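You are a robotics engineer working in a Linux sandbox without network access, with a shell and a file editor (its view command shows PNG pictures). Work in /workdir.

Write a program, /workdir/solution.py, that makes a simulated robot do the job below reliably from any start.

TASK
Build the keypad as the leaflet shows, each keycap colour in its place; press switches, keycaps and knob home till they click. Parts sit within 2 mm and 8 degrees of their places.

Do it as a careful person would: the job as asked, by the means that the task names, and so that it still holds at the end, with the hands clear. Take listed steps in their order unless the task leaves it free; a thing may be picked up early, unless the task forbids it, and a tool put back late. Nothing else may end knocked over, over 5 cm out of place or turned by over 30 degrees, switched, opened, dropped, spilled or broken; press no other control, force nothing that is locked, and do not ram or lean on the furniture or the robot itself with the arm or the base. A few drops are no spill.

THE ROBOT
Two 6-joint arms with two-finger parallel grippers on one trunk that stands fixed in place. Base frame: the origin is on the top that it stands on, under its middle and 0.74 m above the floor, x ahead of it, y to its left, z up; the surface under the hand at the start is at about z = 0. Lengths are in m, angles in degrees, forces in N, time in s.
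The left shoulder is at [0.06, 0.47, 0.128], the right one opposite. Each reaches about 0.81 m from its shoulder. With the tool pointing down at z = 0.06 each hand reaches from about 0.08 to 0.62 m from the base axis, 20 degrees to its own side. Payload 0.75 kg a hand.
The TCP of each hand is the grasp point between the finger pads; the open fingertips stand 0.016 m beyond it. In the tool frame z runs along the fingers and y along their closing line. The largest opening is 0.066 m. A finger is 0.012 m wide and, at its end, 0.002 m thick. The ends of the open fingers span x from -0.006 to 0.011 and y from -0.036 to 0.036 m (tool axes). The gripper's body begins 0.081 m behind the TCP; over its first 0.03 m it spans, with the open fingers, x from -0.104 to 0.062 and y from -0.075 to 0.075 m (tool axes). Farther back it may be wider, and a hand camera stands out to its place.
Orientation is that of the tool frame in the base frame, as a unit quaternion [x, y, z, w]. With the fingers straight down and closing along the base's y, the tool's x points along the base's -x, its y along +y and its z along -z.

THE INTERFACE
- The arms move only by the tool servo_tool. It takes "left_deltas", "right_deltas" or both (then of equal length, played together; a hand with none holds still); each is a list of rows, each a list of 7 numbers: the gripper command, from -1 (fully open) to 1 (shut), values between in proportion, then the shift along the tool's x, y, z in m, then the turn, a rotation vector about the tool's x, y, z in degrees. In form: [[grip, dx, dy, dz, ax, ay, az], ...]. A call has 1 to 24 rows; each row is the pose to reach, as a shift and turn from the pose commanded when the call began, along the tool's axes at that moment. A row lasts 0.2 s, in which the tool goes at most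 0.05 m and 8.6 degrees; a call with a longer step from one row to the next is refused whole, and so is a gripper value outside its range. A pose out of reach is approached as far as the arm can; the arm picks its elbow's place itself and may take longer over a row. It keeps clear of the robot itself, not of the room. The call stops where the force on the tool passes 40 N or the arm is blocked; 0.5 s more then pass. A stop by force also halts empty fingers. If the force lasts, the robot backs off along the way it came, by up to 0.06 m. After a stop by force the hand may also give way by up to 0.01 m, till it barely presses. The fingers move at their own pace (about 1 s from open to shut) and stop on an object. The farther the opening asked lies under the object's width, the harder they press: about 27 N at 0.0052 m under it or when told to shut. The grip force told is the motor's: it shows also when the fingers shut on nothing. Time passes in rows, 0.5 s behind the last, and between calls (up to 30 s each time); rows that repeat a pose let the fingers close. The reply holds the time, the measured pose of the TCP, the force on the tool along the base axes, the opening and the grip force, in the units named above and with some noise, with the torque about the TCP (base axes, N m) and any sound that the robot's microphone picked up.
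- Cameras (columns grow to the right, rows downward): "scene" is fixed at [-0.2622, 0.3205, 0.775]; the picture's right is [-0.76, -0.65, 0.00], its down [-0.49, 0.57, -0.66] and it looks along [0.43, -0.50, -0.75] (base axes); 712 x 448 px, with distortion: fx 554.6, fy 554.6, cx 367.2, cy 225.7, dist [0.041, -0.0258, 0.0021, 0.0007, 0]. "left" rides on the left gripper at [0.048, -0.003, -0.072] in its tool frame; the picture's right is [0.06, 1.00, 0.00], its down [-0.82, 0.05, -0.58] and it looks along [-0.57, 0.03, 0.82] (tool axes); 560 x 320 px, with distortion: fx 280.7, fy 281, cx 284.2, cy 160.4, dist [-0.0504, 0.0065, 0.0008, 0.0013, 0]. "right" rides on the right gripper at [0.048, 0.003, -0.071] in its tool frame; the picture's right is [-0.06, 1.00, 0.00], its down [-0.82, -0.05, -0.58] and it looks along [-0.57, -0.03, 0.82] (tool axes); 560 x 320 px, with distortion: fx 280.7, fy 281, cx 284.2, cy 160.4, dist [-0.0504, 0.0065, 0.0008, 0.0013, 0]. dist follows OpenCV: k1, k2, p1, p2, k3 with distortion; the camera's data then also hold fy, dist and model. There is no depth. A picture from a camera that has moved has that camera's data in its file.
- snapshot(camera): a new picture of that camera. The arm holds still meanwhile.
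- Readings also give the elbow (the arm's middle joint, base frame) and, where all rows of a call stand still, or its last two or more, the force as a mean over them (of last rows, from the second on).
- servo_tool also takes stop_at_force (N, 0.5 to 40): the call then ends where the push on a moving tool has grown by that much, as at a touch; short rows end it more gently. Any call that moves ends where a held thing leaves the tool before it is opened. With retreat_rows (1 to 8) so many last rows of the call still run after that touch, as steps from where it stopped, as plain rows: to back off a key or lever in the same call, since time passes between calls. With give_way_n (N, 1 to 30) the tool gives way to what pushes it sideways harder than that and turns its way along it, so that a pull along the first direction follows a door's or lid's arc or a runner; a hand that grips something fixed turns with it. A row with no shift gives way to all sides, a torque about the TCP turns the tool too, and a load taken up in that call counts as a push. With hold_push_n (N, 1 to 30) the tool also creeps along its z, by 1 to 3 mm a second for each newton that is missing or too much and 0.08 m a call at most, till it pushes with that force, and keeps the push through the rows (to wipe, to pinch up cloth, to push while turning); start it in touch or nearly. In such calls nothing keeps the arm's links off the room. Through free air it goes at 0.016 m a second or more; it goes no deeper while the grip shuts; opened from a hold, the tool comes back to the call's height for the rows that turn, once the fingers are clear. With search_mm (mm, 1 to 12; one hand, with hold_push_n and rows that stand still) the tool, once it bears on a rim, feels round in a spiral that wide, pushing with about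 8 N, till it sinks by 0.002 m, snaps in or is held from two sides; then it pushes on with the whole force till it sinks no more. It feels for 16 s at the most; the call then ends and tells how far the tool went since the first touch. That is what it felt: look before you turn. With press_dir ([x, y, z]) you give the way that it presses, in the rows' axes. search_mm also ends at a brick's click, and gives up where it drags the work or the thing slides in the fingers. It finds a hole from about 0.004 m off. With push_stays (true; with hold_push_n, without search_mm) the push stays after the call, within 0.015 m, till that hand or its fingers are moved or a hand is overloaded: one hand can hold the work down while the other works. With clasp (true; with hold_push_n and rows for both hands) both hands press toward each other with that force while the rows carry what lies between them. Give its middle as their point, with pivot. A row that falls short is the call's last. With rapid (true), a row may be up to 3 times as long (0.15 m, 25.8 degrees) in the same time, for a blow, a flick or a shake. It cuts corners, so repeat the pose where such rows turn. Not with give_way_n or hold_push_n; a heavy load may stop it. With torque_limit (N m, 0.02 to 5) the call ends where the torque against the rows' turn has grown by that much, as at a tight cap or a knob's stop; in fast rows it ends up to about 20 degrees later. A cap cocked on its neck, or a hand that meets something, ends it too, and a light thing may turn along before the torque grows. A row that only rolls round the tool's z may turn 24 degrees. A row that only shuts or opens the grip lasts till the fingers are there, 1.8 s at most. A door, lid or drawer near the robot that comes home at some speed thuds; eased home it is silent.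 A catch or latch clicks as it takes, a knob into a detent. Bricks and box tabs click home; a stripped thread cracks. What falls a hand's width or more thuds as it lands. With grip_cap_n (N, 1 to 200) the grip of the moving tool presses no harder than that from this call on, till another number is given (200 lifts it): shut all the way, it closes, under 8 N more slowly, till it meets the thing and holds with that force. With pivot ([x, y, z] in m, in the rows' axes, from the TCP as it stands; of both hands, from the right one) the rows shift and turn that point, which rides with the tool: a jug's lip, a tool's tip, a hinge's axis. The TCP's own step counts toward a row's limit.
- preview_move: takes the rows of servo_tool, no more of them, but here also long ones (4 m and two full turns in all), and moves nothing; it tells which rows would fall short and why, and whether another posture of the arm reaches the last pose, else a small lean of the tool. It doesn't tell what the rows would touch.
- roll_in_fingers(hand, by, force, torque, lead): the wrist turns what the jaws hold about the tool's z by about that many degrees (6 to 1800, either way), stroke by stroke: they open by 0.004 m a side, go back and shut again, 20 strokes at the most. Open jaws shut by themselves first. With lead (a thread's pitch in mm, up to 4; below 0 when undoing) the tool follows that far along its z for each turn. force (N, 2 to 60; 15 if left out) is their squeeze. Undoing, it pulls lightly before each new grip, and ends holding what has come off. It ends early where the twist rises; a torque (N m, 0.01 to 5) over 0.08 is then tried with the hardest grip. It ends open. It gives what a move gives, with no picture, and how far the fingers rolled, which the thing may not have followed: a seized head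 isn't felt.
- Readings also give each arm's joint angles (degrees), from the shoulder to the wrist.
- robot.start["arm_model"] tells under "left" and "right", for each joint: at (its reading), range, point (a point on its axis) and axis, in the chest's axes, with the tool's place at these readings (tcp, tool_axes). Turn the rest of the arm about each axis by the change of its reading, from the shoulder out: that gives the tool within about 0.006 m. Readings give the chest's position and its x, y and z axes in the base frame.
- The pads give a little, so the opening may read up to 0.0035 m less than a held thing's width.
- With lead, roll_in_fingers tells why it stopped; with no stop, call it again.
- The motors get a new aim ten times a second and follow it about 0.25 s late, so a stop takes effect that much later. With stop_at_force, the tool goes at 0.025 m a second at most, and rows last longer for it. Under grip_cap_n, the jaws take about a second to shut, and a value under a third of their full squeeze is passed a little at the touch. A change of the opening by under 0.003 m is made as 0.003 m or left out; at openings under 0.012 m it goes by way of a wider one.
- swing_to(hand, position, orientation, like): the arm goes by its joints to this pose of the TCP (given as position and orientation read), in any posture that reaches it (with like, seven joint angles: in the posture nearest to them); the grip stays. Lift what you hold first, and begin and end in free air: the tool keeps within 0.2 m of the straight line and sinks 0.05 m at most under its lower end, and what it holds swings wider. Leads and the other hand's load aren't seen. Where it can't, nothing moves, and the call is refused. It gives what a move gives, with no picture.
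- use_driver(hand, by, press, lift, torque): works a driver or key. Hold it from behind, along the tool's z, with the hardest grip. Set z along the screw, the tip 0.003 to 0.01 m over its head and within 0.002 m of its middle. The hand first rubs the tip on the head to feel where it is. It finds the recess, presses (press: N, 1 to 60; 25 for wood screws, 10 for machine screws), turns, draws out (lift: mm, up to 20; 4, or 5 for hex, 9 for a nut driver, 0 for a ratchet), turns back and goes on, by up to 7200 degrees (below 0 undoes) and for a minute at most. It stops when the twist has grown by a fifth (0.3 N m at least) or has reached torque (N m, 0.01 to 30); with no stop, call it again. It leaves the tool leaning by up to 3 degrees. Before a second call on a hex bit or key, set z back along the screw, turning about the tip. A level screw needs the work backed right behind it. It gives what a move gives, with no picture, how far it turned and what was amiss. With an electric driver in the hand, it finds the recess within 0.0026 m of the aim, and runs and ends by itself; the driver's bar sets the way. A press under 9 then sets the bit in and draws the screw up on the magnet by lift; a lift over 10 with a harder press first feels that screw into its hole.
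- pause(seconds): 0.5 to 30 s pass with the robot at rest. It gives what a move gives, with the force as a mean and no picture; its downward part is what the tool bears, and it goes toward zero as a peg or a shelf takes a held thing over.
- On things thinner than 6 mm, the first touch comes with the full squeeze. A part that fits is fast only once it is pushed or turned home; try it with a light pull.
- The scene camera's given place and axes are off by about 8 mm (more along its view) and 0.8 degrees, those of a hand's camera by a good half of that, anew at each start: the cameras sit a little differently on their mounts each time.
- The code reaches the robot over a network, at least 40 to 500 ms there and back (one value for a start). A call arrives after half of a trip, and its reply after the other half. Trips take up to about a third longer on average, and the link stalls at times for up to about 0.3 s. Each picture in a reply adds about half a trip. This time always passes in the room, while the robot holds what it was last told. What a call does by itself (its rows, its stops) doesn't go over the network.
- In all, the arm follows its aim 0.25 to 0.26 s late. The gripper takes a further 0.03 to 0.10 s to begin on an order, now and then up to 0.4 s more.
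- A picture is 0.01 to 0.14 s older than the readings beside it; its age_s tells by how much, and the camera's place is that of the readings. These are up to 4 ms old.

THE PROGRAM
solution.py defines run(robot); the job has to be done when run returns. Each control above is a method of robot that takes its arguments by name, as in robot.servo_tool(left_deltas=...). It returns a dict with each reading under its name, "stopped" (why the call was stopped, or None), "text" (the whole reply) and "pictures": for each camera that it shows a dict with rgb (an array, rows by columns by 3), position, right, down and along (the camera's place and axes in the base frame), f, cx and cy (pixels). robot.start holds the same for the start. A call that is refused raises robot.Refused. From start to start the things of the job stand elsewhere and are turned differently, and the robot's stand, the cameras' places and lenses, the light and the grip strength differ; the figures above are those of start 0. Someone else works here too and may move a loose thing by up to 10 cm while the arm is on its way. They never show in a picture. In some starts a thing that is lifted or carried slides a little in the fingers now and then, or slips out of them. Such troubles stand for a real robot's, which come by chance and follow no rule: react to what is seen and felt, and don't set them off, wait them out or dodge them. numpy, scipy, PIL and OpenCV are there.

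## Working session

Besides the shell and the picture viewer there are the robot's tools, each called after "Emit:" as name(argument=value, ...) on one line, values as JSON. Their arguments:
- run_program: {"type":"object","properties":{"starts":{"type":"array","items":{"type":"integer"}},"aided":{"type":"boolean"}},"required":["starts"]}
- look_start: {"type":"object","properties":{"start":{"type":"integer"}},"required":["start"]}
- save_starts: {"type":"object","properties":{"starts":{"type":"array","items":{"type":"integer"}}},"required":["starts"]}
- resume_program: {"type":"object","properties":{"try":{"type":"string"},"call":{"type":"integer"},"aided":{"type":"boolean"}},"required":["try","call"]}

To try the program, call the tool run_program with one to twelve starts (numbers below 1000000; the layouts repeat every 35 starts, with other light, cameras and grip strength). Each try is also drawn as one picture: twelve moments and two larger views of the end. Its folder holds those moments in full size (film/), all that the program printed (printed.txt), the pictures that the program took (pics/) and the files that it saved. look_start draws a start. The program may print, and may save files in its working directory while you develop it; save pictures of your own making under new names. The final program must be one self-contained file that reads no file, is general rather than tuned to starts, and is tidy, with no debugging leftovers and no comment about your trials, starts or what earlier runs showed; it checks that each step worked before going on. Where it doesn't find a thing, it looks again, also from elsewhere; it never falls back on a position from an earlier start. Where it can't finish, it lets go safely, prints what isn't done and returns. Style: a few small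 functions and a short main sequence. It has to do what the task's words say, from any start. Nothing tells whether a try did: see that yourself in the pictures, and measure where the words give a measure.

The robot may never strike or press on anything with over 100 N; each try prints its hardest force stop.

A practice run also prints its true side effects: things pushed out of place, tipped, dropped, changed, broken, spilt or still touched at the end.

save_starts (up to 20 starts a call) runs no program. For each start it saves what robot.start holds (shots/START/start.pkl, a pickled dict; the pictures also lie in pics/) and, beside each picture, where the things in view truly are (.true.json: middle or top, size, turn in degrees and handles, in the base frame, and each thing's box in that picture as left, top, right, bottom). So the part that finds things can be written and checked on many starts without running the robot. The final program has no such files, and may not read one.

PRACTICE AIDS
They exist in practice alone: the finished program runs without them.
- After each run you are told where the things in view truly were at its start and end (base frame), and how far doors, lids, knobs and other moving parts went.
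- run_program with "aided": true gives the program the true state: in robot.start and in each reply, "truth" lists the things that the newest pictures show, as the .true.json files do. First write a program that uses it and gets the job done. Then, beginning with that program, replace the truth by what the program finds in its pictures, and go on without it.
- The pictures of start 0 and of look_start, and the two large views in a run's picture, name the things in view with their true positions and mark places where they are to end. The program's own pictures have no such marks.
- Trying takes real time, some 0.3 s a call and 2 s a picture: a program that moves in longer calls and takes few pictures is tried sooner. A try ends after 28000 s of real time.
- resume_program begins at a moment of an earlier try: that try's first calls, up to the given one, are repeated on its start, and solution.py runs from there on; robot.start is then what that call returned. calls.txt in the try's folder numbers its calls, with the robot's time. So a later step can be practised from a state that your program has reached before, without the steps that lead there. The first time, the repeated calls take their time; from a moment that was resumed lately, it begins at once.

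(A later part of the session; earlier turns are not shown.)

```bash
cd /workdir && ls -la . src tools runs && cat src/10_kin.py src/20_shapes.py
```

```text
.:
total 72
drwxr-xr-x  9 agent agent  4096 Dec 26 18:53 .
drwxr-xr-x 22 root  root   4096 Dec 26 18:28 ..
drwxr-xr-x  2 agent agent  4096 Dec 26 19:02 out
drwxr-xr-x  2 agent agent  4096 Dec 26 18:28 pics
drwxr-xr-x 12 agent agent  4096 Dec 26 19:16 runs
drwxr-xr-x 37 agent agent  4096 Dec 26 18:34 shots
-rw-r--r--  1 agent agent 33771 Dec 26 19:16 solution.py
drwxr-xr-x  2 agent agent  4096 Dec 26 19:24 src
drwxr-xr-x  3 agent agent  4096 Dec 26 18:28 start0
drwxr-xr-x  2 agent agent  4096 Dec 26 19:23 tools

runs:
total 48
drwxr-xr-x 12 agent agent 4096 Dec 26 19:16 .
drwxr-xr-x  9 agent agent 4096 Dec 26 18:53 ..
drwxr-xr-x  3 agent agent 4096 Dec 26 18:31 002_start1
drwxr-xr-x  4 agent agent 4096 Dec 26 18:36 004_start1
drwxr-xr-x  4 agent agent 4096 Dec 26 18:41 005_start1
drwxr-xr-x  4 agent agent 4096 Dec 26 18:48 006_start2
drwxr-xr-x  4 agent agent 4096 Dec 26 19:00 007_start2
drwxr-xr-x  4 agent agent 4096 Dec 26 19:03 008_start0
drwxr-xr-x  4 agent agent 4096 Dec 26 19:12 009_start11
drwxr-xr-x  4 agent agent 4096 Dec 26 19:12 009_start3
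drwxr-xr-x  4 agent agent 4096 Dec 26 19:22 010_start10
drwxr-xr-x  4 agent agent 4096 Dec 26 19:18 010_start4

src:
total 44
drwxr-xr-x 2 agent agent  4096 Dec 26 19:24 .
drwxr-xr-x 9 agent agent  4096 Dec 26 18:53 ..
-rw-r--r-- 1 agent agent  2903 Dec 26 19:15 10_kin.py
-rw-r--r-- 1 agent agent  3930 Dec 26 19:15 20_shapes.py
-rw-r--r-- 1 agent agent 12876 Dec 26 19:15 30_vision.py
-rw-r--r-- 1 agent agent  6825 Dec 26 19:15 40_arm.py
-rw-r--r-- 1 agent agent  3923 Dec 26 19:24 50_room.py

tools:
total 116
drwxr-xr-x 2 agent agent 4096 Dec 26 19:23 .
drwxr-xr-x 9 agent agent 4096 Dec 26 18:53 ..
-rw-r--r-- 1 agent agent 1789 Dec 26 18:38 base.py
-rwxr-xr-x 1 agent agent  238 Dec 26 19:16 build.sh
-rw-r--r-- 1 agent agent  868 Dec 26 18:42 cal1.py
-rw-r--r-- 1 agent agent 1174 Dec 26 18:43 cal2.py
-rw-r--r-- 1 agent agent 2266 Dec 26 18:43 cal3.py
-rw-r--r-- 1 agent agent 2539 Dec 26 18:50 cal4.py
-rw-r--r-- 1 agent agent 1891 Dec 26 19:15 dev.py
-rw-r--r-- 1 agent agent 2416 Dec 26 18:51 fing.py
-rw-r--r-- 1 agent agent 1071 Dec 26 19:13 fric.py
-rw-r--r-- 1 agent agent  669 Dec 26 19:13 fric2.py
-rw-r--r-- 1 agent agent 1156 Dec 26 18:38 kin.py
-rw-r--r-- 1 agent agent  991 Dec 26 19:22 lg.py
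-rw-r--r-- 1 agent agent  698 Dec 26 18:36 mont.py
-rw-r--r-- 1 agent agent 1444 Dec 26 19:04 need.py
-rw-r--r-- 1 agent agent 1035 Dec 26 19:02 plot.py
-rw-r--r-- 1 agent agent 1138 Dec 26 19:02 prev.py
-rw-r--r-- 1 agent agent  812 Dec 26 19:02 prev2.py
-rw-r--r-- 1 agent agent 1289 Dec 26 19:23 prev3.py
-rw-r--r-- 1 agent agent 3858 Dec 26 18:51 shape.py
-rw-r--r-- 1 agent agent  737 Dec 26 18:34 sheet.py
-rw-r--r-- 1 agent agent 1793 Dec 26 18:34 stats.py
-rw-r--r-- 1 agent agent 1916 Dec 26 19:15 t_core.py
-rw-r--r-- 1 agent agent  700 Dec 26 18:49 top.py
-rw-r--r-- 1 agent agent 4347 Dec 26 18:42 v0.py
-rw-r--r-- 1 agent agent 5346 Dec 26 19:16 x1.py
import itertools

import cv2
import numpy as np
from scipy.spatial import ConvexHull
from scipy.spatial.transform import Rotation

MM = 0.001
DEG = np.pi / 180


# ---------------------------------------------------------------- poses

def pose(position=(0, 0, 0), rotation=None):
    matrix = np.eye(4)
    matrix[:3, 3] = position
    if rotation is not None:
        matrix[:3, :3] = rotation
    return matrix


def about_y(angle):
    c, s = np.cos(angle), np.sin(angle)
    return np.array([[c, 0, s], [0, 1, 0], [-s, 0, c]])


def about_z(angle):
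    c, s = np.cos(angle), np.sin(angle)
    return np.array([[c, -s, 0], [s, c, 0], [0, 0, 1]])


def flat(x, y, yaw, z=0.0):
    """The pose of something that stands level."""
    return pose((x, y, z), about_z(yaw))


def from_twist(twist):
    return pose(twist[:3], cv2.Rodrigues(np.array(twist[3:], float))[0])


def to_twist(matrix):
    return np.r_[matrix[:3, 3], Rotation.from_matrix(matrix[:3, :3]).as_rotvec()]


def inverse(matrix):
    rotation = matrix[:3, :3].T
    return pose(-rotation @ matrix[:3, 3], rotation)


def apply(matrix, points):
    return np.asarray(points) @ matrix[:3, :3].T + matrix[:3, 3]


def raised(matrix, height):
    return pose((0, 0, height)) @ matrix


def heading(matrix):
    return np.arctan2(matrix[1, 0], matrix[0, 0])


def pointing_down(position, yaw, tilt=0.0):
    """A tool pose whose camera faces along yaw; tilt swings the fingers that way too."""
    return pose(position, about_z(yaw) @ about_y(np.pi - tilt))


# ---------------------------------------------------------------- kinematics

UPPER_ARM = np.array([0.05955, 0.0, 0.3])
FOREARM = 0.3
WRIST_TO_TCP = 0.1998


def forward(shoulder, q):
    """The tool's pose at the joint angles q; all roll joints count anticlockwise."""
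    upper = about_z(q[0]) @ about_y(q[1])
    fore = upper @ about_y(q[2])
    tool = fore @ about_z(q[3]) @ about_y(q[4]) @ about_z(q[5])
    return pose(shoulder + upper @ UPPER_ARM + fore[:, 2] * FOREARM + tool[:, 2] * WRIST_TO_TCP, tool)


def backward(shoulder, tool):
    """The elbow-up joint angles for a tool pose, or None beyond reach."""
    wrist = tool[:3, 3] - tool[:3, 2] * WRIST_TO_TCP - shoulder
    upper, span = np.linalg.norm(UPPER_ARM), np.linalg.norm(wrist)
    if not 0.03 < span < upper + FOREARM:
        return None
    lean = np.arccos(wrist[2] / span)
    first = lean - np.arccos((upper ** 2 + span ** 2 - FOREARM ** 2) / (2 * upper * span))
    second = lean + np.arccos((FOREARM ** 2 + span ** 2 - upper ** 2) / (2 * FOREARM * span))
    swing, lift = np.arctan2(wrist[1], wrist[0]), first - np.arctan2(UPPER_ARM[0], UPPER_ARM[2])
    rest = (about_z(swing) @ about_y(second)).T @ tool[:3, :3]
    return np.array([swing, lift, second - lift, np.arctan2(rest[1, 2], rest[0, 2]),
                     np.arccos(np.clip(rest[2, 2], -1, 1)), np.arctan2(rest[2, 1], -rest[2, 0])])


# ---------------------------------------------------------------- shapes (sizes in mm)

def rectangle(width, depth, z, x=0.0, y=0.0):
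    return np.array([[x + i * width / 2, y + j * depth / 2, z] for i, j in ((-1, -1), (1, -1), (1, 1), (-1, 1))])


def square(size, z, x=0.0, y=0.0):
    return rectangle(size, size, z, x, y)


def circle(diameter, z, x=0.0, y=0.0, corners=24):
    angles = np.arange(corners) * 2 * np.pi / corners
    return np.c_[x + np.cos(angles) * diameter / 2, y + np.sin(angles) * diameter / 2, np.full(corners, z)]


def outline(*rings):
    return [edge for ring in rings for edge in zip(ring, np.roll(ring, -1, axis=0))]


class Shape:
    """Edges, sampled as points with directions, and the convex solids that can hide them."""

    def __init__(self, edges, solids=(), spacing=1.5):
        self.edges, self.solids = np.array(edges, float), [np.array(solid, float) for solid in solids]
        starts, spans = self.edges[:, 0], self.edges[:, 1] - self.edges[:, 0]
        lengths = np.linalg.norm(spans, axis=1)
        counts = np.maximum(lengths // spacing - 1, 1).astype(int)
        self.edge_of = np.repeat(np.arange(len(counts)), counts)
        shares = np.concatenate([(np.arange(count) + 1) / (count + 1) for count in counts])
        self.points = (starts[self.edge_of] + spans[self.edge_of] * shares[:, None]) * MM
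        self.along = (spans / lengths[:, None])[self.edge_of]
        self.faces = [np.unique(ConvexHull(solid * MM).equations.round(7), axis=0) for solid in self.solids]

    def unhidden(self, eye):
        """Which points have a free line of sight to the eye."""
        free = np.ones(len(self.points), bool)
        for faces in self.faces:
            near = self.points @ faces[:, :3].T + faces[:, 3] + 0.05 * MM
            far = eye @ faces[:, :3].T + faces[:, 3]
            crossing = near / (near - far + 1e-12)
            enters = np.where(near > 0, np.where(far > 0, 2, crossing), 0).max(axis=1)
            leaves = np.where((near <= 0) & (far > 0), crossing, 1).min(axis=1)
            free &= enters >= leaves
        return free


def switch_shape():
    foot, flange, waist, top = square(14, 0), square(15.5, 4.9), square(15.2, 8.8), square(12.5, 10.8)
    return Shape(outline(foot, flange, top, square(7, 10.85)) + list(zip(foot, square(14, 4.6))) + list(zip(flange, waist)),
                 [np.r_[foot, square(14, 4.9)], np.r_[flange, waist, top], np.r_[square(3.5, 10.8), square(3.5, 15)]])


def cap_shape():
    foot, top = square(18, 0), square(15.5, 10.1)
    return Shape(outline(foot, top) + list(zip(foot, top)), [np.r_[foot, top]])


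def knob_shape():
    foot, top = circle(26, 0), circle(25, 16)
    return Shape(outline(foot, top), [np.r_[foot, top]])


PLATE = 18.0
SOCKETS = [(x, y) for y in (20, -20) for x in (-46, -21, 4)]
SHAFT = (43, -10)


def case_shape(seated=()):
    """The case with parts on it, given as pairs of a shape and its offset."""
    top = rectangle(132, 78, PLATE)
    edges = outline(top, rectangle(32, 14, PLATE, 42.5, 22), *[square(14.35, PLATE, x, y) for x, y in SOCKETS])
    solids = [np.r_[circle(6, PLATE, *SHAFT, 8), circle(6, 32, *SHAFT, 8)], np.r_[top, rectangle(132, 78, 0)]]
    for shape, offset in seated:
        edges += list(shape.edges + offset)
        solids += [solid + offset for solid in shape.solids]
    return Shape(edges, solids, spacing=2.2)


# A finger as the hand's camera sees it, y counted outward from its pad: flank, two tip corners, inner edge.
FINGER = np.array([[14.03, 16.63, -15.87], [8.41, 0.09, 16.32], [-1.59, -0.15, 15.13], [-20.18, 5.06, -35.0]])
TIPS = np.array([3.4, 0.0, 15.8]) * MM


def finger_outline(width, side):
    return (FINGER + (0, width / MM / 2, 0)) * (1, side, 1)


def fingers_shape(width):
    outlines = [finger_outline(width, side) for side in (-1, 1)]
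    return Shape([edge for corners in outlines for edge in zip(corners, corners[1:])])
```

```bash
cd /workdir && cat src/30_vision.py
```

```text
# ---------------------------------------------------------------- pictures

DIRECTIONS = 12


def camera_pose(picture):
    axes = np.array([picture["right"], picture["down"], picture["along"]]).T
    return pose(picture["position"], Rotation.from_matrix(axes).as_matrix())


def sample(image, pixels):
    pixels = np.asarray(pixels, np.float32)
    return cv2.remap(image, pixels[..., 0], pixels[..., 1], cv2.INTER_CUBIC, borderMode=cv2.BORDER_REPLICATE)


def edge_maps(image, clear):
    """For each of several directions across an edge: how clearly each pixel shows such an edge."""
    smooth = cv2.GaussianBlur(image, (0, 0), 0.8)
    across, down = cv2.Sobel(smooth, -1, 1, 0) / 8, cv2.Sobel(smooth, -1, 0, 1) / 8
    total = np.sum(across ** 2 + down ** 2, axis=2)
    angles = np.arange(DIRECTIONS) * np.pi / DIRECTIONS
    shares = [np.sum((across * np.cos(a) + down * np.sin(a)) ** 2, axis=2) / (total + 1e-3) for a in angles]
    strength = np.sqrt(total) / (np.sqrt(total) + 8)
    return [np.where(clear, share ** 4 * strength - 0.27 * strength, 0).astype(np.float32) for share in shares]


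def shifted_scores(maps, pixels, normals, low, size):
    """How well edge points match the maps at every shift from low on, as a table of that size."""
    bins = np.round(np.arctan2(normals[:, 1], normals[:, 0]) * DIRECTIONS / np.pi).astype(int) % DIRECTIONS
    scores = np.zeros((size[1], size[0]), np.float32)
    height, width = maps[0].shape
    for (u, v), direction in zip(np.round(pixels + low).astype(int), bins):
        left, top, right, bottom = max(u, 0), max(v, 0), min(u + size[0], width), min(v + size[1], height)
        if left < right and top < bottom:
            scores[top - v:bottom - v, left - u:right - u] += maps[direction][top:bottom, left:right]
    return scores


class Shot:
    """A picture from a hand's camera, with the joint readings that go with it."""

    def __init__(self, arm, picture):
        self.arm = arm
        self.image = picture["rgb"].astype(np.float32)
        self.focal, self.centre = np.array([picture["f"], picture["fy"]]), np.array([picture["cx"], picture["cy"]])
        self.distortion = picture["dist"]
        self.q = backward(arm.shoulder, camera_pose(picture) @ inverse(arm.given_mount))
        self.clear = np.zeros(self.image.shape[:2], np.uint8)
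        self.clear[3:-3, 3:-3] = 1
        self._maps = None

    def project(self, points):
        k1, k2, p1, p2, _ = self.distortion
        x, y = np.moveaxis(np.clip(points[..., :2] / np.maximum(points[..., 2:], 0.01), -1.6, 1.6), -1, 0)
        r2 = x * x + y * y
        gain = 1 + k1 * r2 + k2 * r2 * r2
        bent = (x * gain + 2 * p1 * x * y + p2 * (r2 + 2 * x * x), y * gain + p1 * (r2 + 2 * y * y) + 2 * p2 * x * y)
        return np.stack(bent, axis=-1) * self.focal + self.centre

    def shows(self, pixels):
        u, v = np.moveaxis(np.clip(np.round(pixels).astype(int), 0, np.array(self.clear.shape[::-1]) - 1), -1, 0)
        return self.clear[v, u] > 0

    def cover(self, polygon, border=5):
        polygon = [np.round(polygon).astype(np.int32)]
        cv2.fillPoly(self.clear, polygon, 0)
        cv2.polylines(self.clear, polygon, True, 0, border)
        self._maps = None

    def cover_fingers(self):
        for side in (-1, 1):
            corners = finger_outline(self.arm.width, side)
            pixels = self.project(apply(inverse(self.arm.mount()), corners * MM))
            flank, _, _, inner = pixels
            below = inner + 3 * (inner - pixels[2])
            self.cover(np.r_[[flank + (600 * side, 0)], pixels, [below, below + (900 * side, 0)]], border=7)

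    def maps(self):
        if self._maps is None:
            self._maps = edge_maps(self.image, self.clear > 0)
        return self._maps

    def trace(self, shape, view):
        """Where a shape's points fall, the directions across their edges, and which are unhidden."""
        points = apply(view, shape.points)
        pixels = self.project(points)
        along = self.project(points + shape.along @ view[:3, :3].T * MM) - pixels
        lengths = np.linalg.norm(along, axis=1)
        broadside = lengths * points[:, 2] > 0.2 * MM * self.focal[0]
        normals = along[:, ::-1] * (1, -1) / (lengths[:, None] + 1e-9)
        return pixels, normals, broadside & shape.unhidden(inverse(view)[:3, 3])

    def nearest_edges(self, pixels, normals, reach):
        """How far along its normal the clearest edge lies from each pixel, and its contrast."""
        steps = np.arange(-reach - 1.5, reach + 1.6, 0.5)
        lines = pixels[:, None] + normals[:, None] * steps[:, None]
        sideways = normals[:, None, ::-1] * (1, -1)
        colours = sum(sample(self.image, lines + sideways * side) for side in (-1, 0, 1)) / 3
        contrast = np.linalg.norm(colours[:, 4:] - colours[:, :-4], axis=2)
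        before, middle, after, steps = contrast[:, :-2], contrast[:, 1:-1], contrast[:, 2:], steps[3:-3]
        merit = ((middle >= before) & (middle >= after)) * np.minimum(middle, 40) * np.exp(-(steps / reach) ** 2)
        best = np.arange(len(pixels)), merit.argmax(axis=1)
        bend = np.minimum(before[best] - 2 * middle[best] + after[best], -1e-6)
        offsets = steps[best[1]] + np.clip(0.25 * (before[best] - after[best]) / bend, -0.5, 0.5)
        return offsets, np.where(merit[best] > 0, middle[best], 0)


# ---------------------------------------------------------------- fitting shapes

class Fit:
    """A shape's pose in a picture: the expected view, bent by a twist until its edges match."""

    PIXEL_NOISE, EDGE_BIAS = 0.3, 0.2

    def __init__(self, shot, shape, view, prior, twist, reaches=(3.5, 2.5, 2.0, 1.5, 1.5)):
        self.twist, self.covariance, self.support, self.matched = twist, prior, 0.0, 0
        certainty = np.linalg.inv(prior)
        for reach in reaches:
            self.view = view @ from_twist(self.twist)
            pixels, normals, seen = shot.trace(shape, self.view)
            seen &= shot.shows(pixels)
            if seen.sum() < 8:
                self.support, self.matched = 0.0, 0
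                return
            offsets, contrast = shot.nearest_edges(pixels[seen], normals[seen], reach)
            slopes = self.slopes(shot, shape.points[seen], normals[seen])
            misses = offsets
            for _ in range(3):
                weights = self.weights(shape.edge_of[seen], contrast, misses / (0.3 * reach))
                self.covariance = np.linalg.inv(slopes.T @ (slopes * weights[:, None]) + certainty)
                step = self.covariance @ (slopes.T @ (weights * offsets) - certainty @ self.twist)
                misses = offsets - slopes @ step
            self.view = self.view @ from_twist(step)
            self.twist = to_twist(inverse(view) @ self.view)
        self.matched = np.sum((np.abs(misses) < 0.8) & (contrast > 10))
        self.support = self.matched / seen.sum()

    def slopes(self, shot, points, normals):
        """How far each edge point moves across its edge for each component of a twist."""
        placed = apply(self.view, points)
        pull = np.c_[normals, -np.sum(normals * placed[:, :2], axis=1) / placed[:, 2]] * shot.focal[0] / placed[:, 2:]
        pull = pull @ self.view[:3, :3]
        return np.c_[pull, np.cross(points, pull)]

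    def weights(self, edge_of, contrast, misses):
        """Faint and stray points count less, and the points of one edge share an error."""
        weights = np.clip((contrast - 6) / 20, 0, 1) / (1 + misses ** 2) ** 2 / self.PIXEL_NOISE ** 2
        return weights / (1 + np.bincount(edge_of, weights)[edge_of] * self.EDGE_BIAS ** 2)


def rough_twists(shot, shape, view, prior, tries=40, keep=3):
    """The twists within the prior at which the shape lies best on the picture's edges."""
    pixels, _, seen = shot.trace(shape, view)
    inside = np.all((pixels > -30) & (pixels < np.array(shot.clear.shape[::-1]) + 30), axis=1) & seen
    if inside.sum() < 8:
        return []
    middle = shape.points[inside].mean(axis=0)
    slide = np.array([shot.project(apply(view @ from_twist(step), middle)) for step in np.eye(6) * 1e-5])
    slide = (slide - shot.project(apply(view, middle))).T / 1e-5
    spread = slide @ prior @ slide.T
    to_shift = prior @ slide.T @ np.linalg.inv(spread)
    reach = int(min(3.5 * np.sqrt(spread.diagonal().max()) + 2, 60))
    shifts = np.mgrid[-reach:reach + 1, -reach:reach + 1][::-1].reshape(2, -1).T
    unlikely = 0.002 * inside.sum() * np.sum(shifts @ np.linalg.inv(spread + np.eye(2)) * shifts, axis=1)
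    draws = np.random.default_rng(0).multivariate_normal(np.zeros(6), 1.5 * prior, tries)
    found = []
    for twist in [np.zeros(6), *(draws - draws @ slide.T @ to_shift.T)]:
        pixels, normals, seen = shot.trace(shape, view @ from_twist(twist))
        scores = shifted_scores(shot.maps(), pixels[seen], normals[seen], -reach, (2 * reach + 1,) * 2).ravel() - unlikely
        start = view @ from_twist(twist + to_shift @ shifts[scores.argmax()])
        wanted = shot.project(apply(view @ from_twist(twist), middle)) + shifts[scores.argmax()]
        start[:2, 3] += (wanted - shot.project(apply(start, middle))) * apply(start, middle)[2] / shot.focal
        found.append((scores.max(), to_twist(inverse(view) @ start)))
    return [twist for _, twist in sorted(found, key=lambda item: -item[0])[:keep]]


def best_fit(shot, shape, view, prior, tries=12):
    starts = [np.zeros(6)] + rough_twists(shot, shape, view, prior, tries)
    return max((Fit(shot, shape, view, prior, twist) for twist in starts), key=lambda fit: fit.matched * fit.support)


# ---------------------------------------------------------------- what is known

class Estimate:
    """One Kalman filter for the errors of both arms and the places of all things."""

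    def __init__(self):
        self.mean, self.covariance = np.zeros(0), np.zeros((0, 0))

    def add(self, spread):
        index = len(self.mean) + np.arange(len(spread))
        self.mean, self.covariance = np.pad(self.mean, (0, len(spread))), np.pad(self.covariance, (0, len(spread)))
        self.blur(index, spread)
        return index

    def blur(self, index, spread):
        self.covariance[index, index] += np.square(spread)

    def restart(self, index, spread):
        self.mean[index] = self.covariance[index] = self.covariance[:, index] = 0
        self.blur(index, spread)

    def predict(self, placing, index):
        """A pose that depends on these entries, the covariance of its twist, and that with all entries."""
        expected = placing(self.mean)
        back, slopes = inverse(expected), np.zeros((6, len(self.mean)))
        for entry in index:
            change = back @ placing(self.mean + 1e-6 * (np.arange(len(self.mean)) == entry))
            slopes[:, entry] = np.r_[change[:3, 3], change[2, 1], change[0, 2], change[1, 0]] / 1e-6
        return expected, slopes @ self.covariance @ slopes.T, self.covariance @ slopes.T

    def correct(self, prior, link, twist, posterior):
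        gain = link @ np.linalg.inv(prior)
        self.mean = self.mean + gain @ twist
        self.covariance = self.covariance - gain @ (prior - posterior) @ gain.T


def spread(sideways, height, lean, turn):
    """Standard deviations for a twist, from mm and degrees."""
    return np.array([sideways * MM, sideways * MM, height * MM, lean * DEG, lean * DEG, turn * DEG])


class Thing:
    """Something with a known shape, placed in the base frame or, while held, in a tool's frame."""

    SLACK = np.diag(spread(0.1, 0.2, 0.15, 0.05) ** 2)

    def __init__(self, estimate, shape):
        self.estimate, self.shape = estimate, shape
        self.index = estimate.add(np.zeros(6))
        self.origin, self.holder = np.eye(4), None

    def put(self, origin, doubt, holder=None):
        self.origin, self.holder = origin, holder
        self.estimate.restart(self.index, doubt)

    def place(self, state=None):
        return self.origin @ from_twist((self.estimate.mean if state is None else state)[self.index])

    def expected_in(self, shot):
        def view(state):
            camera = shot.arm.mount(state) if self.holder else shot.arm.camera(shot.q, state)
            return inverse(camera) @ self.place(state)

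        view, prior, link = self.estimate.predict(view, np.r_[shot.arm.index, self.index])
        return view, prior + self.SLACK, link

    def observe(self, shot, support=0.5, tries=12):
        """Learns from the thing's look in a picture; gives the fit, or None if it is not where expected."""
        view, prior, link = self.expected_in(shot)
        fit = best_fit(shot, self.shape, view, prior, tries)
        if fit.support < support or fit.matched < 15 or fit.twist @ np.linalg.solve(prior, fit.twist) > 40:
            return None
        self.estimate.correct(prior, link, fit.twist, fit.covariance)
        return fit
```

```bash
cd /workdir && cat src/40_arm.py src/50_room.py
```

```text
# ---------------------------------------------------------------- the arms

OPENING = 0.066


class Arm:
    """One arm. Poses are true ones; joint angles are those that the motors read."""

    ROW_SHIFT, ROW_TURN, MOST_ROWS = 0.035, 8.0 * DEG, 24
    OFFSETS = np.array([1.2, 1.2, 1.2, 2.0, 2.0, 2.5]) * DEG
    FLEX = np.array([3.0, 2.0, 1.0]) * DEG
    MOUNT = spread(4, 6, 0.5, 0.5)

    def __init__(self, robot, side, estimate):
        self.robot, self.side, self.estimate = robot, side, estimate
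        self.outward = 1 if side == "left" else -1
        self.shoulder = np.array([0.06, 0.47 * self.outward, 0.128])
        model = robot.start["arm_model"][side]
        axes = Rotation.from_matrix(np.array(model["tool_axes"]).T).as_matrix()
        tool = pose(np.add(model["tcp"], (0, 0, self.shoulder[2])), axes)
        self.given_mount = inverse(tool) @ camera_pose(robot.start["pictures"][side])
        self.index = estimate.add(np.r_[self.OFFSETS, self.FLEX, self.MOUNT])
        self.learnt_lag = np.zeros((2, 6))
        self.grip, self.q = -1.0, None
        self.read(robot.start)
        self.command = self.q

    # what the readings mean

    def errors(self, q, state=None):
        own = (self.estimate.mean if state is None else state)[self.index]
        fore = np.sin(q[1] + q[2])
        loads = (0.3 * (np.sin(q[1] + 0.2) + fore) - 0.35, fore - 0.95, np.sin(q[1] + q[2] + q[4]))
        return own[:6] + np.insert(own[6:9] * loads, (0, 2, 3), 0)

    def tool(self, q=None, state=None):
        q = self.q if q is None else q
        return forward(self.shoulder, q + self.errors(q, state))

    def mount(self, state=None):
        return self.given_mount @ from_twist((self.estimate.mean if state is None else state)[self.index[9:]])

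    def camera(self, q, state=None):
        return self.tool(q, state) @ self.mount(state)

    def joints_for(self, tool):
        q = backward(self.shoulder, tool)
        return None if q is None else q - self.errors(q - self.errors(q))

    def read(self, reply):
        side = self.side
        rotation = Rotation.from_quat(reply[side + "_orientation"]).as_matrix()
        q = backward(self.shoulder, pose(reply[side + "_position"], rotation))
        if self.q is not None:
            moved = min(np.abs(q - self.q)[:5].max(), 0.6) + 0.1 * abs(q[5] - self.q[5])
            self.estimate.blur(self.index[:6], np.full(6, 0.1 * DEG * np.sqrt(moved)))
        self.q, self.width = q, reply[side + "_gripper_width"]
        self.force = np.array(reply[side + "_wrist_force"])

    def look(self):
        shot = Shot(self, self.robot.snapshot(camera=self.side)["pictures"][self.side])
        self.q = shot.q
        shot.cover_fingers()
        return shot

    # moving

    def lag(self, q, direction):
        """How far each joint stays from its command after turning in a direction (+1, -1, or 0 at rest)."""
        reach = 0.3 * (np.sin(q[1] + 0.2) + np.sin(q[1] + q[2]))
        usual = np.array([[-0.22, 1.7 * reach - 0.75, -0.3, -0.3, -0.3, -0.3], [0.25, 4.8 * reach, 0.8, 0.3, 0.35, 0.3]])
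        forth, back = usual * DEG + self.learnt_lag
        return (forth + back + direction * (forth - back)) / 2

    def rows(self, commands):
        back = inverse(forward(self.shoulder, self.command))
        twists = [to_twist(back @ forward(self.shoulder, q)) for q in commands]
        return [[self.grip, *twist[:3].tolist(), *np.degrees(twist[3:]).tolist()] for twist in twists]

    def send(self, commands, **options):
        """Plays joint commands, one a row; gives the last reply."""
        for first in range(0, len(commands), self.MOST_ROWS):
            batch = commands[first:first + self.MOST_ROWS]
            reply = self.robot.servo_tool(**{self.side + "_deltas": self.rows(batch)}, **options)
            self.read(reply)
            self.command = batch[-1]
            if reply["stopped"] or "out of reach" in reply["text"]:
                self.command = self.q
                break
        return reply

    def steps(self, start, end, shift):
        """Joint angles from start to end, in steps that fit a row."""
        marks = [forward(self.shoulder, q) for q in np.linspace(start, end, 5)]
        twists = np.array([to_twist(inverse(a) @ b) for a, b in zip(marks, marks[1:])])
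        need = max(np.linalg.norm(twists[:, :3], axis=1).max() / shift, np.linalg.norm(twists[:, 3:], axis=1).max() / self.ROW_TURN)
        return list(np.linspace(start, end, int(4.2 * need) + 2)[1:])

    def follow(self, route, shift=ROW_SHIFT, **options):
        """Goes through joint angles, leading each joint by its friction, and eases into the last."""
        path = [self.q]
        for goal in route:
            path += self.steps(path[-1], goal, shift)
        path[-1:] = [path[-2] + (path[-1] - path[-2]) * share for share in (0.6, 0.9, 1.0)]
        direction, commands, anchor = np.zeros(6), [self.command], self.q
        for q in path[1:]:
            turned = np.abs(q - anchor) > 0.03 * DEG
            direction, anchor = np.where(turned, np.sign(q - anchor), direction), np.where(turned, q, anchor)
            commands += self.steps(commands[-1], q - self.lag(q, direction), 0.047)
        reply = self.send(commands[1:], **options)
        if not reply["stopped"] and not options:
            self.learn_lag(direction, np.abs(path[-1] - path[0]), self.q - path[-1])
        return reply

    def learn_lag(self, direction, travel, miss):
        gain = np.where(travel > 0.3 * DEG, 0.7, 0.4) * (np.abs(miss) < 1.5 * DEG)
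        self.learnt_lag += gain * miss * np.array([np.where(direction == sign, 1, 0.25) for sign in (1, -1)])

    def move(self, tool, shift=0.012, **options):
        """A short, straight move."""
        return self.follow([self.joints_for(tool)], shift, **options)

    def set_opening(self, width):
        self.grip = float(np.clip(1 - 2 * width / OPENING, -1, 1))

    def open_to(self, width):
        self.set_opening(width)
        return self.send([self.command])

    def swing(self, tool):
        """A free move by the joints, which also makes the commanded pose known."""
        quaternion = Rotation.from_matrix(tool[:3, :3]).as_quat()
        self.read(self.robot.swing_to(hand=self.side, position=tool[:3, 3].tolist(), orientation=quaternion.tolist()))
        self.command = backward(self.shoulder, tool)

    def calibrate_mount(self):
        """Finds where the camera truly sits, from the look of the fingers."""
        fingers = Thing(self.estimate, None)
        fingers.put(np.eye(4), np.zeros(6), holder=self)
        for width in (0.02, 0.044, OPENING):
            self.open_to(width)
            fingers.shape = fingers_shape(self.width)
            fingers.observe(Shot(self, self.robot.snapshot(camera=self.side)["pictures"][self.side]), tries=40)


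# ---------------------------------------------------------------- keeping clear

CRUISE = 0.058
BODY = np.array([(x, side * y, z) for side in (-1, 1) for x, y, z in (
    (-104, 22, -85), (-104, 22, -125), (62, 20, -68), (62, 20, -110), (25, 75, -81), (-25, 75, -81),
    (25, 75, -111), (-25, 75, -111), (35, 35, -200), (-35, 35, -200))]) * MM
FINGER_BACK = np.array([(x, side * y, z) for side in (-1, 1) for x, y, z in (
    (9, 2.5, 16), (-3, 2.5, 16), (11, 9, 1), (-8, 9, 1), (14, 17, -16), (-14, 17, -16), (15, 38, -42))]) * MM
LEAFLET_LEAN, LEAFLET_HEIGHT = 27 * DEG, 0.265


def tips_at(point, yaw, tilt=0.0):
    """The tool pose that has the fingertips at a point."""
    return pointing_down(point, yaw, tilt) @ pose(-TIPS)


def lifted(tool, height):
    return raised(tool, max(0.0, height - apply(tool, TIPS)[2]))


class Room:
    """What the arms must keep clear of: their own bases, the mast, the wall, the leaflet and the table."""

    WALL = -0.572
    MOST_SWING = 75.5 * DEG

    def __init__(self):
        self.leaflet, self.leaflet_half_width = flat(0.395, 0.0, 0.0), 0.6

    def margin(self, arm, tool, opening):
        """Roughly how many metres a pose has to spare; below zero it is not to be used."""
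        q = arm.joints_for(tool)
        if q is None:
            return -1.0
        fingers = FINGER_BACK + np.sign(FINGER_BACK) * (0, opening / 2, 0)
        body = apply(tool, BODY)
        hand = np.r_[body, apply(tool, fingers)]
        upper_arm = about_z(q[0]) @ about_y(q[1])[:, 2]
        offsets = hand - arm.shoulder
        x, y, z = apply(inverse(self.leaflet), hand).T
        return min(
            (self.MOST_SWING + arm.outward * q[0]) * 1.0, (50 * DEG - arm.outward * q[0]) * 0.3,
            (q[2] - 32 * DEG) * 0.1, (75 * DEG - abs(q[3])) * 0.1, (168 * DEG - abs(q[5])) * 0.1,
            (q[4] - 15 * DEG) * 0.1, (120 * DEG - q[4]) * 0.1,
            np.maximum(np.hypot(*offsets[:, :2].T) - 0.121, hand[:, 2] - 0.1).min(),
            np.linalg.norm(offsets - np.outer(np.clip(offsets @ upper_arm, 0, 0.3), upper_arm), axis=1).min() - 0.06,
            np.hypot(hand[:, 0] + 0.2 * hand[:, 2], hand[:, 1]).min() - 0.055,
            min(hand[:, 1].min(), arm.shoulder[1] + 0.3 * upper_arm[1] - 0.04) - self.WALL,
            np.max([z * np.sin(LEAFLET_LEAN) - x * np.cos(LEAFLET_LEAN), z - LEAFLET_HEIGHT,
                    np.abs(y) - self.leaflet_half_width], axis=0).min() - 0.006,
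            body[:, 2].min() - 0.042)

    def level_path(self, arm, corners, height):
        """Joint angles through the corners, with the fingertips nowhere under the height."""
        path = [corners[0]]
        for start, end in zip(corners, corners[1:]):
            for q in np.linspace(start, end, 2 + int(np.abs(end - start)[:5].max() / (10 * DEG)))[1:]:
                higher = arm.joints_for(lifted(arm.tool(q), height))
                path.append(q if higher is None else higher)
        return path

    def travel(self, arm, goal, height=CRUISE):
        """Rises, crosses by the freest of a few ways, and comes down to the goal."""
        start, end = (arm.joints_for(lifted(tool, height)) for tool in (arm.tool(), goal))
        start, middle = (arm.q if start is None else start), (arm.q + end) / 2
        ways = [[start, end]]
        for reach in (0.33, 0.27, 0.4):
            point = arm.shoulder * (1, 1, 0) + about_z(middle[0]) @ (reach, 0, height + 0.02)
            detour = arm.joints_for(tips_at(point, middle[0]))
            ways.append([start, np.r_[detour[:5], middle[5]], end])
            ways.append([start, np.r_[start[0], detour[1:5], start[5]], np.r_[end[0], detour[1:5], end[5]], end])
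        paths = [self.level_path(arm, way, height) for way in ways]
        path = max(paths, key=lambda path: round(min(0.004, *(self.margin(arm, arm.tool(q), arm.width) for q in path)), 3))
        return arm.follow(path + [arm.joints_for(goal)])
```

```bash
cd /workdir && cat tools/dev.py tools/x1.py tools/lg.py tools/build.sh tools/need.py tools/mont.py
```

```text
# ================================================================ development harness
import pickle, time
np.set_printoptions(suppress=True, linewidth=200, precision=2)
class Logged:
    def __init__(s, robot):
        s._r = robot; s.start = robot.start; s.Refused = robot.Refused; s.log = [('start', {}, robot.start)]; s.truth = {}; s.now = 0; s.n = 0
    def __getattr__(s, name):
        def call(**k):
            try: r = getattr(s._r, name)(**k)
            except s.Refused as e:
                s.log.append((name, k, ('refused', str(e)))); raise
            s.n += 1; s.now = r.get('time_s', s.now)
            c = dict(r); c['pictures'] = {n: dict(p, rgb=cv2.imencode('.png', p['rgb'])[1]) for n, p in r.get('pictures', {}).items()}
            s.log.append((name, k, c)); s.last = r
            return r
        return call
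    def dump(s): pickle.dump(s.log, open('log.pkl', 'wb'))
def extra(reply):
    skip = ('time_s', 'left_', 'right_', 'chest', 'left joints', 'right joints', 'hardest press', 'stops so far')
    return ' | '.join(l for l in reply['text'].split('\n') if l and not l.startswith(skip))
def show(m): return '%s rpy %s' % ((m[:3, 3] * 1e3).round(2), Rotation.from_matrix(m[:3, :3]).as_euler('xyz', degrees=True).round(2))
def overlay(shot, items, name=None, s=2):
    im = cv2.resize(shot.image[:, :, ::-1].astype(np.uint8), None, fx=s, fy=s, interpolation=cv2.INTER_CUBIC)
    for c in cv2.findContours(cv2.resize(shot.clear, None, fx=s, fy=s, interpolation=cv2.INTER_NEAREST), cv2.RETR_LIST, cv2.CHAIN_APPROX_NONE)[0]: cv2.polylines(im, [c], True, (255, 0, 255), 1)
    for shape, view in items:
        p, n, seen = shot.trace(shape, view); seen &= shot.shows(p)
        for u in p[seen]: cv2.circle(im, tuple(np.round(((u + .5) * s - .5) * 16).astype(int).tolist()), 12, (0, 255, 0), -1, cv2.LINE_AA, 4)
    if name: cv2.imwrite(name, im)
    return im
def travel(arm, tool, z=0.09):
    up = arm.tool(); up = raised(up, max(0, z - up[2, 3])); over = raised(tool, max(0, z - tool[2, 3]))
    return arm.follow([arm.joints_for(t) for t in (up, over, tool)])
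def tip_pose(point, yaw, tilt=0):
    t = pointing_down(point, yaw, tilt); t[:3, 3] -= t[:3, :3] @ TIPS; return t
def truth_of(robot):
    return robot.last.get('truth') or []
def report(tag, arm, r):
    print('%6.1f' % r['time_s'], tag, 'F', arm.force, 'w', arm.width, r[arm.side + '_finger_force'], extra(r))
def experiment(robot):
    import json
    est = Estimate(); arm = Arm(robot, 'right', est); left = Arm(robot, 'left', est)
    left.swing(pointing_down((.36, .47, .25), 0)); arm.swing(pointing_down((.3, -.22, .16), .8)); arm.calibrate_mount()
    robot.snapshot(camera='scene'); T = truth_of(robot)
    c = [t for t in T if t['name'] == 'keypad case'][0]
    case = Thing(est, case_shape()); case.put(flat(*c['centre'][:2], c['yaw'] * DEG), spread(10, .5, .05, 3))
    az = np.arctan2(c['centre'][1] + .47, c['centre'][0] - .06)
    for yaw, z, tilt in ((0, .1, 0), (80, .08, -10), (150, .1, 10), (40, .07, 10), (-60, .1, -10), (-140, .08, 0)):
        y = az + yaw * DEG; p = case.place()[:3, 3] + [.02 * np.cos(y), .02 * np.sin(y), z]
        travel(arm, tip_pose(p, y, tilt * DEG)); f = case.observe(arm.look(), tries=30)
        print('cal', f and (round(f.support, 2), f.twist * [1e3, 1e3, 1e3, 57, 57, 57]), est.mean[arm.index[:9]] / DEG)
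        if not f:
            c = [t for t in truth_of(robot) if t['name'] == 'keypad case'][0]; case.put(flat(*c['centre'][:2], c['yaw'] * DEG), spread(10, .5, .05, 3))
    def ok(t): 
        q = arm.joints_for(raised(t, .05)); return q is not None and q[0] < 74 * DEG and q[1] > -14 * DEG and q[2] > .5 and t[0, 3] < .37
    seated = []; n = 0
    jobs = [(t, switch_shape(), 5.8, 0.) for t in T if t['name'] == 'key switch' and ok(pointing_down(t['centre'], 0))][:3]
    sw = len(jobs)
    jobs += [(t, cap_shape(), 2.5, 0.) for t in T if 'keycap' in t['name'] and ok(pointing_down(t['centre'], 0))][:min(2, sw)]
    jobs += [(t, knob_shape(), 5, 0.) for t in T if 'knob' in t['name'] and ok(pointing_down(t['centre'], 0))]
    for n, (t, shape, gz, _) in enumerate(jobs):
        print('=====', t['name'], t['centre'])
        part = Thing(est, shape); part.put(flat(*t['centre'][:2], t['yaw'] * DEG), spread(5, .2, .1, 3))
        size = t['size'][0]
        k = min(range(4), key=lambda k: abs(arm.joints_for(pointing_down(t['centre'], t['yaw'] * DEG + k * np.pi / 2))[5]))
        grasp = tip_pose((0, 0, gz * MM), k * np.pi / 2)
        arm.set_opening(size + .016)
        travel(arm, raised(part.place() @ grasp, .04)); f = part.observe(arm.look())
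        if not f: print('lost'); continue
        arm.move(raised(part.place() @ grasp, .012)); f = part.observe(arm.look())
        arm.move(part.place() @ grasp); print('grasp err', show(inverse(part.place() @ grasp) @ arm.tool()))
        held = inverse(arm.tool()) @ part.place()
        report('close', arm, arm.open_to(0))
        part.put(held, spread(1.5, 1, 2, 2), arm); f = part.observe(arm.look()); print('held', f and f.support, show(inverse(part.place()) @ pose(TIPS)))
        if n < sw: xy, z, depth = SOCKETS[n], PLATE, 4.6
        elif 'cap' in t['name']: xy, z, depth = SOCKETS[n - sw], PLATE + 10.2, 4
        else: xy, z, depth = SHAFT, 32, 10
        def goal(turn, h): return case.place() @ flat(xy[0] * MM, xy[1] * MM, turn, (z + h) * MM) @ inverse(part.place())
        turns = [j * np.pi / 2 for j in range(4)]
        turns = [a for a in turns if abs((inverse(case.place()) @ goal(a, 0))[1, 1]) > .9]
        turn = min(turns, key=lambda a: abs(arm.joints_for(goal(a, 0))[5]))
        def sight(tag):
            s = arm.look(); est.blur(part.index, spread(.1, .1, .2, .2)); f = part.observe(s)
            s.cover(cv2.convexHull(s.project(apply(part.expected_in(s)[0], np.vstack(shape.solids) * MM)).astype(np.float32))[:, 0])
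            g = case.observe(s)
            rel = inverse(case.place() @ flat(xy[0] * MM, xy[1] * MM, turn, z * MM)) @ arm.tool() @ part.place()
            print(robot.n, tag, f and round(f.support, 2), g and round(g.support, 2), 'rel', show(rel), 'in hand', show(inverse(part.place()) @ pose(TIPS)))
            return rel
        travel(arm, goal(turn, 25)); sight('high')
        arm.move(goal(turn, 8)); sight('mid')
        arm.move(goal(turn, 3)); sight('low')
        arm.move(goal(turn, 1.5)); sight('low')
        for h in (-1, -3, -6, -9, -13, -17, -22):
            r = arm.move(goal(turn, h), shift=.002, stop_at_force=25); report('push %d' % h, arm, r); sight('')
            if 'click' in r['text'] or r['stopped']: break
        report('open', arm, arm.open_to(size + .008))
        arm.move(raised(arm.tool(), .03)); s = arm.look(); print([(u['name'], u['centre'], u['yaw'], u['tilt']) for u in truth_of(robot) if np.linalg.norm(np.subtract(u['centre'][:2], c['centre'][:2])) < .07])
        if n < sw: seated.append((shape, (*xy, PLATE - 4.7)))
        else: seated.append((shape, (*xy, z - depth)))
        case.shape = case_shape(seated); est.blur(case.index, spread(.5, 0, 0, .5)); f = case.observe(s); print('case', f and f.support, show(case.place()))
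def run(robot):
    robot = Logged(robot)
    try: experiment(robot)
    finally: robot.dump()
import pickle,cv2,numpy as np,sys,glob
sys.path.insert(0,'/workdir/tools')
from mont import mont
def load(run):
    L=pickle.load(open(glob.glob(f'/workdir/runs/{run}*/log.pkl')[0] if '/' not in run else run,'rb')); return L
def rgb(p): return cv2.imdecode(p['rgb'],1) if p['rgb'].ndim<3 else p['rgb']
def numbered(L):
    out={};n=0
    for name,k,r in L[1:]:
        if isinstance(r,tuple): continue
        n+=1; out[n]=(name,k,r)
    return out
def pic(N,n): return rgb(list(N[n][2]['pictures'].values())[0])[:,:,::-1].copy()
if __name__=='__main__':
    # run cols scale crop(x0,y0,x1,y1|all) numbers...
    N=numbered(load(sys.argv[1])); c=[0,0,800,500] if sys.argv[4]=='all' else list(map(int,sys.argv[4].split(','))); ns=[]
    for a in sys.argv[5:]:
        ns+=[n for n in range(int(a.split('-')[0]),int(a.split('-')[-1])+1) if n in N and N[n][0]=='snapshot']
    mont([pic(N,n)[c[1]:c[3],c[0]:c[2]].copy() for n in ns],'/workdir/out/m.png',int(sys.argv[2]),float(sys.argv[3]),ns)
#!/bin/bash
# usage: build.sh [dev tail]
cd /workdir
if [ -z "$1" ]; then cat src/*.py > solution.py; else cat src/*.py tools/dev.py "$@" > solution.py; fi
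python -c "import ast;ast.parse(open('solution.py').read())" && wc -l solution.py
import pickle,numpy as np,sys,json,glob
exec(open('src/10_kin.py').read())
def things(s):
    out={}
    for f in glob.glob(f'shots/{s}/pics/*.true.json'):
        for t in json.load(open(f))['things']: out[(t['name'],tuple(t['centre']))]=t
    return list(out.values())
def need(p,yaws,side):
    sg=-1 if side=='right' else 1; S=np.array([.06,.47*sg,.128])
    for t in range(0,70,2):
        for y in yaws:
            ok=True
            for h in (0,.04):
                q=backward(S,pointing_down(np.add(p,(0,0,h)),y,t*DEG))
                if q is None or -sg*q[0]>75.5*DEG or q[2]<25*DEG: ok=False
            if ok: return t
    return 99
if __name__=='__main__':
  for s in range(35):
    T=things(s); o=[]; c=''
    for t in T:
        if t['name']=='keypad case':
            M=flat(*t['centre'][:2],t['yaw']*DEG); P=apply(M,np.array([[x,y,40] for y in(20,-20) for x in(-46,-21,4)]+[[43,-10,40]])*MM)
            ys=t['yaw']*DEG+np.arange(4)*np.pi/2
            c=f"{t['centre'][:2]} {t['yaw']:5.0f} R{[need(p,ys,'right') for p in P]} L{[need(p,ys,'left') for p in P]}"
        elif t['name'] in('key switch','volume knob') or 'keycap' in t['name']:
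            ys=t['yaw']*DEG+(np.arange(4)*np.pi/2 if 'knob' not in t['name'] else np.arange(24)*np.pi/12)
            o.append(min(need((*t['centre'][:2],.018),ys,sd) for sd in('right','left')))
    print(s,c.replace(', 99',',-').replace('99','-'),len(o),sorted(v for v in o if v))
import sys,cv2,numpy as np,glob
def mont(ims,out,cols=2,scale=1.0,labels=None):
    ims=[cv2.resize(i,None,fx=scale,fy=scale,interpolation=cv2.INTER_CUBIC if scale>=1 else cv2.INTER_AREA) for i in ims]
    h=max(i.shape[0] for i in ims); w=max(i.shape[1] for i in ims)
    o=np.zeros((h*((len(ims)+cols-1)//cols),w*cols,3),np.uint8)
    for k,i in enumerate(ims):
        if labels: cv2.putText(i,str(labels[k]),(3,14),0,0.5,(0,255,255),1)
        o[k//cols*h:k//cols*h+i.shape[0],k%cols*w:k%cols*w+i.shape[1]]=i
    cv2.imwrite(out,o)
if __name__=='__main__':
    fs=sys.argv[4:]
    mont([cv2.imread(f) for f in fs],sys.argv[1],int(sys.argv[2]),float(sys.argv[3]),[f.split('/')[-1] for f in fs])
```

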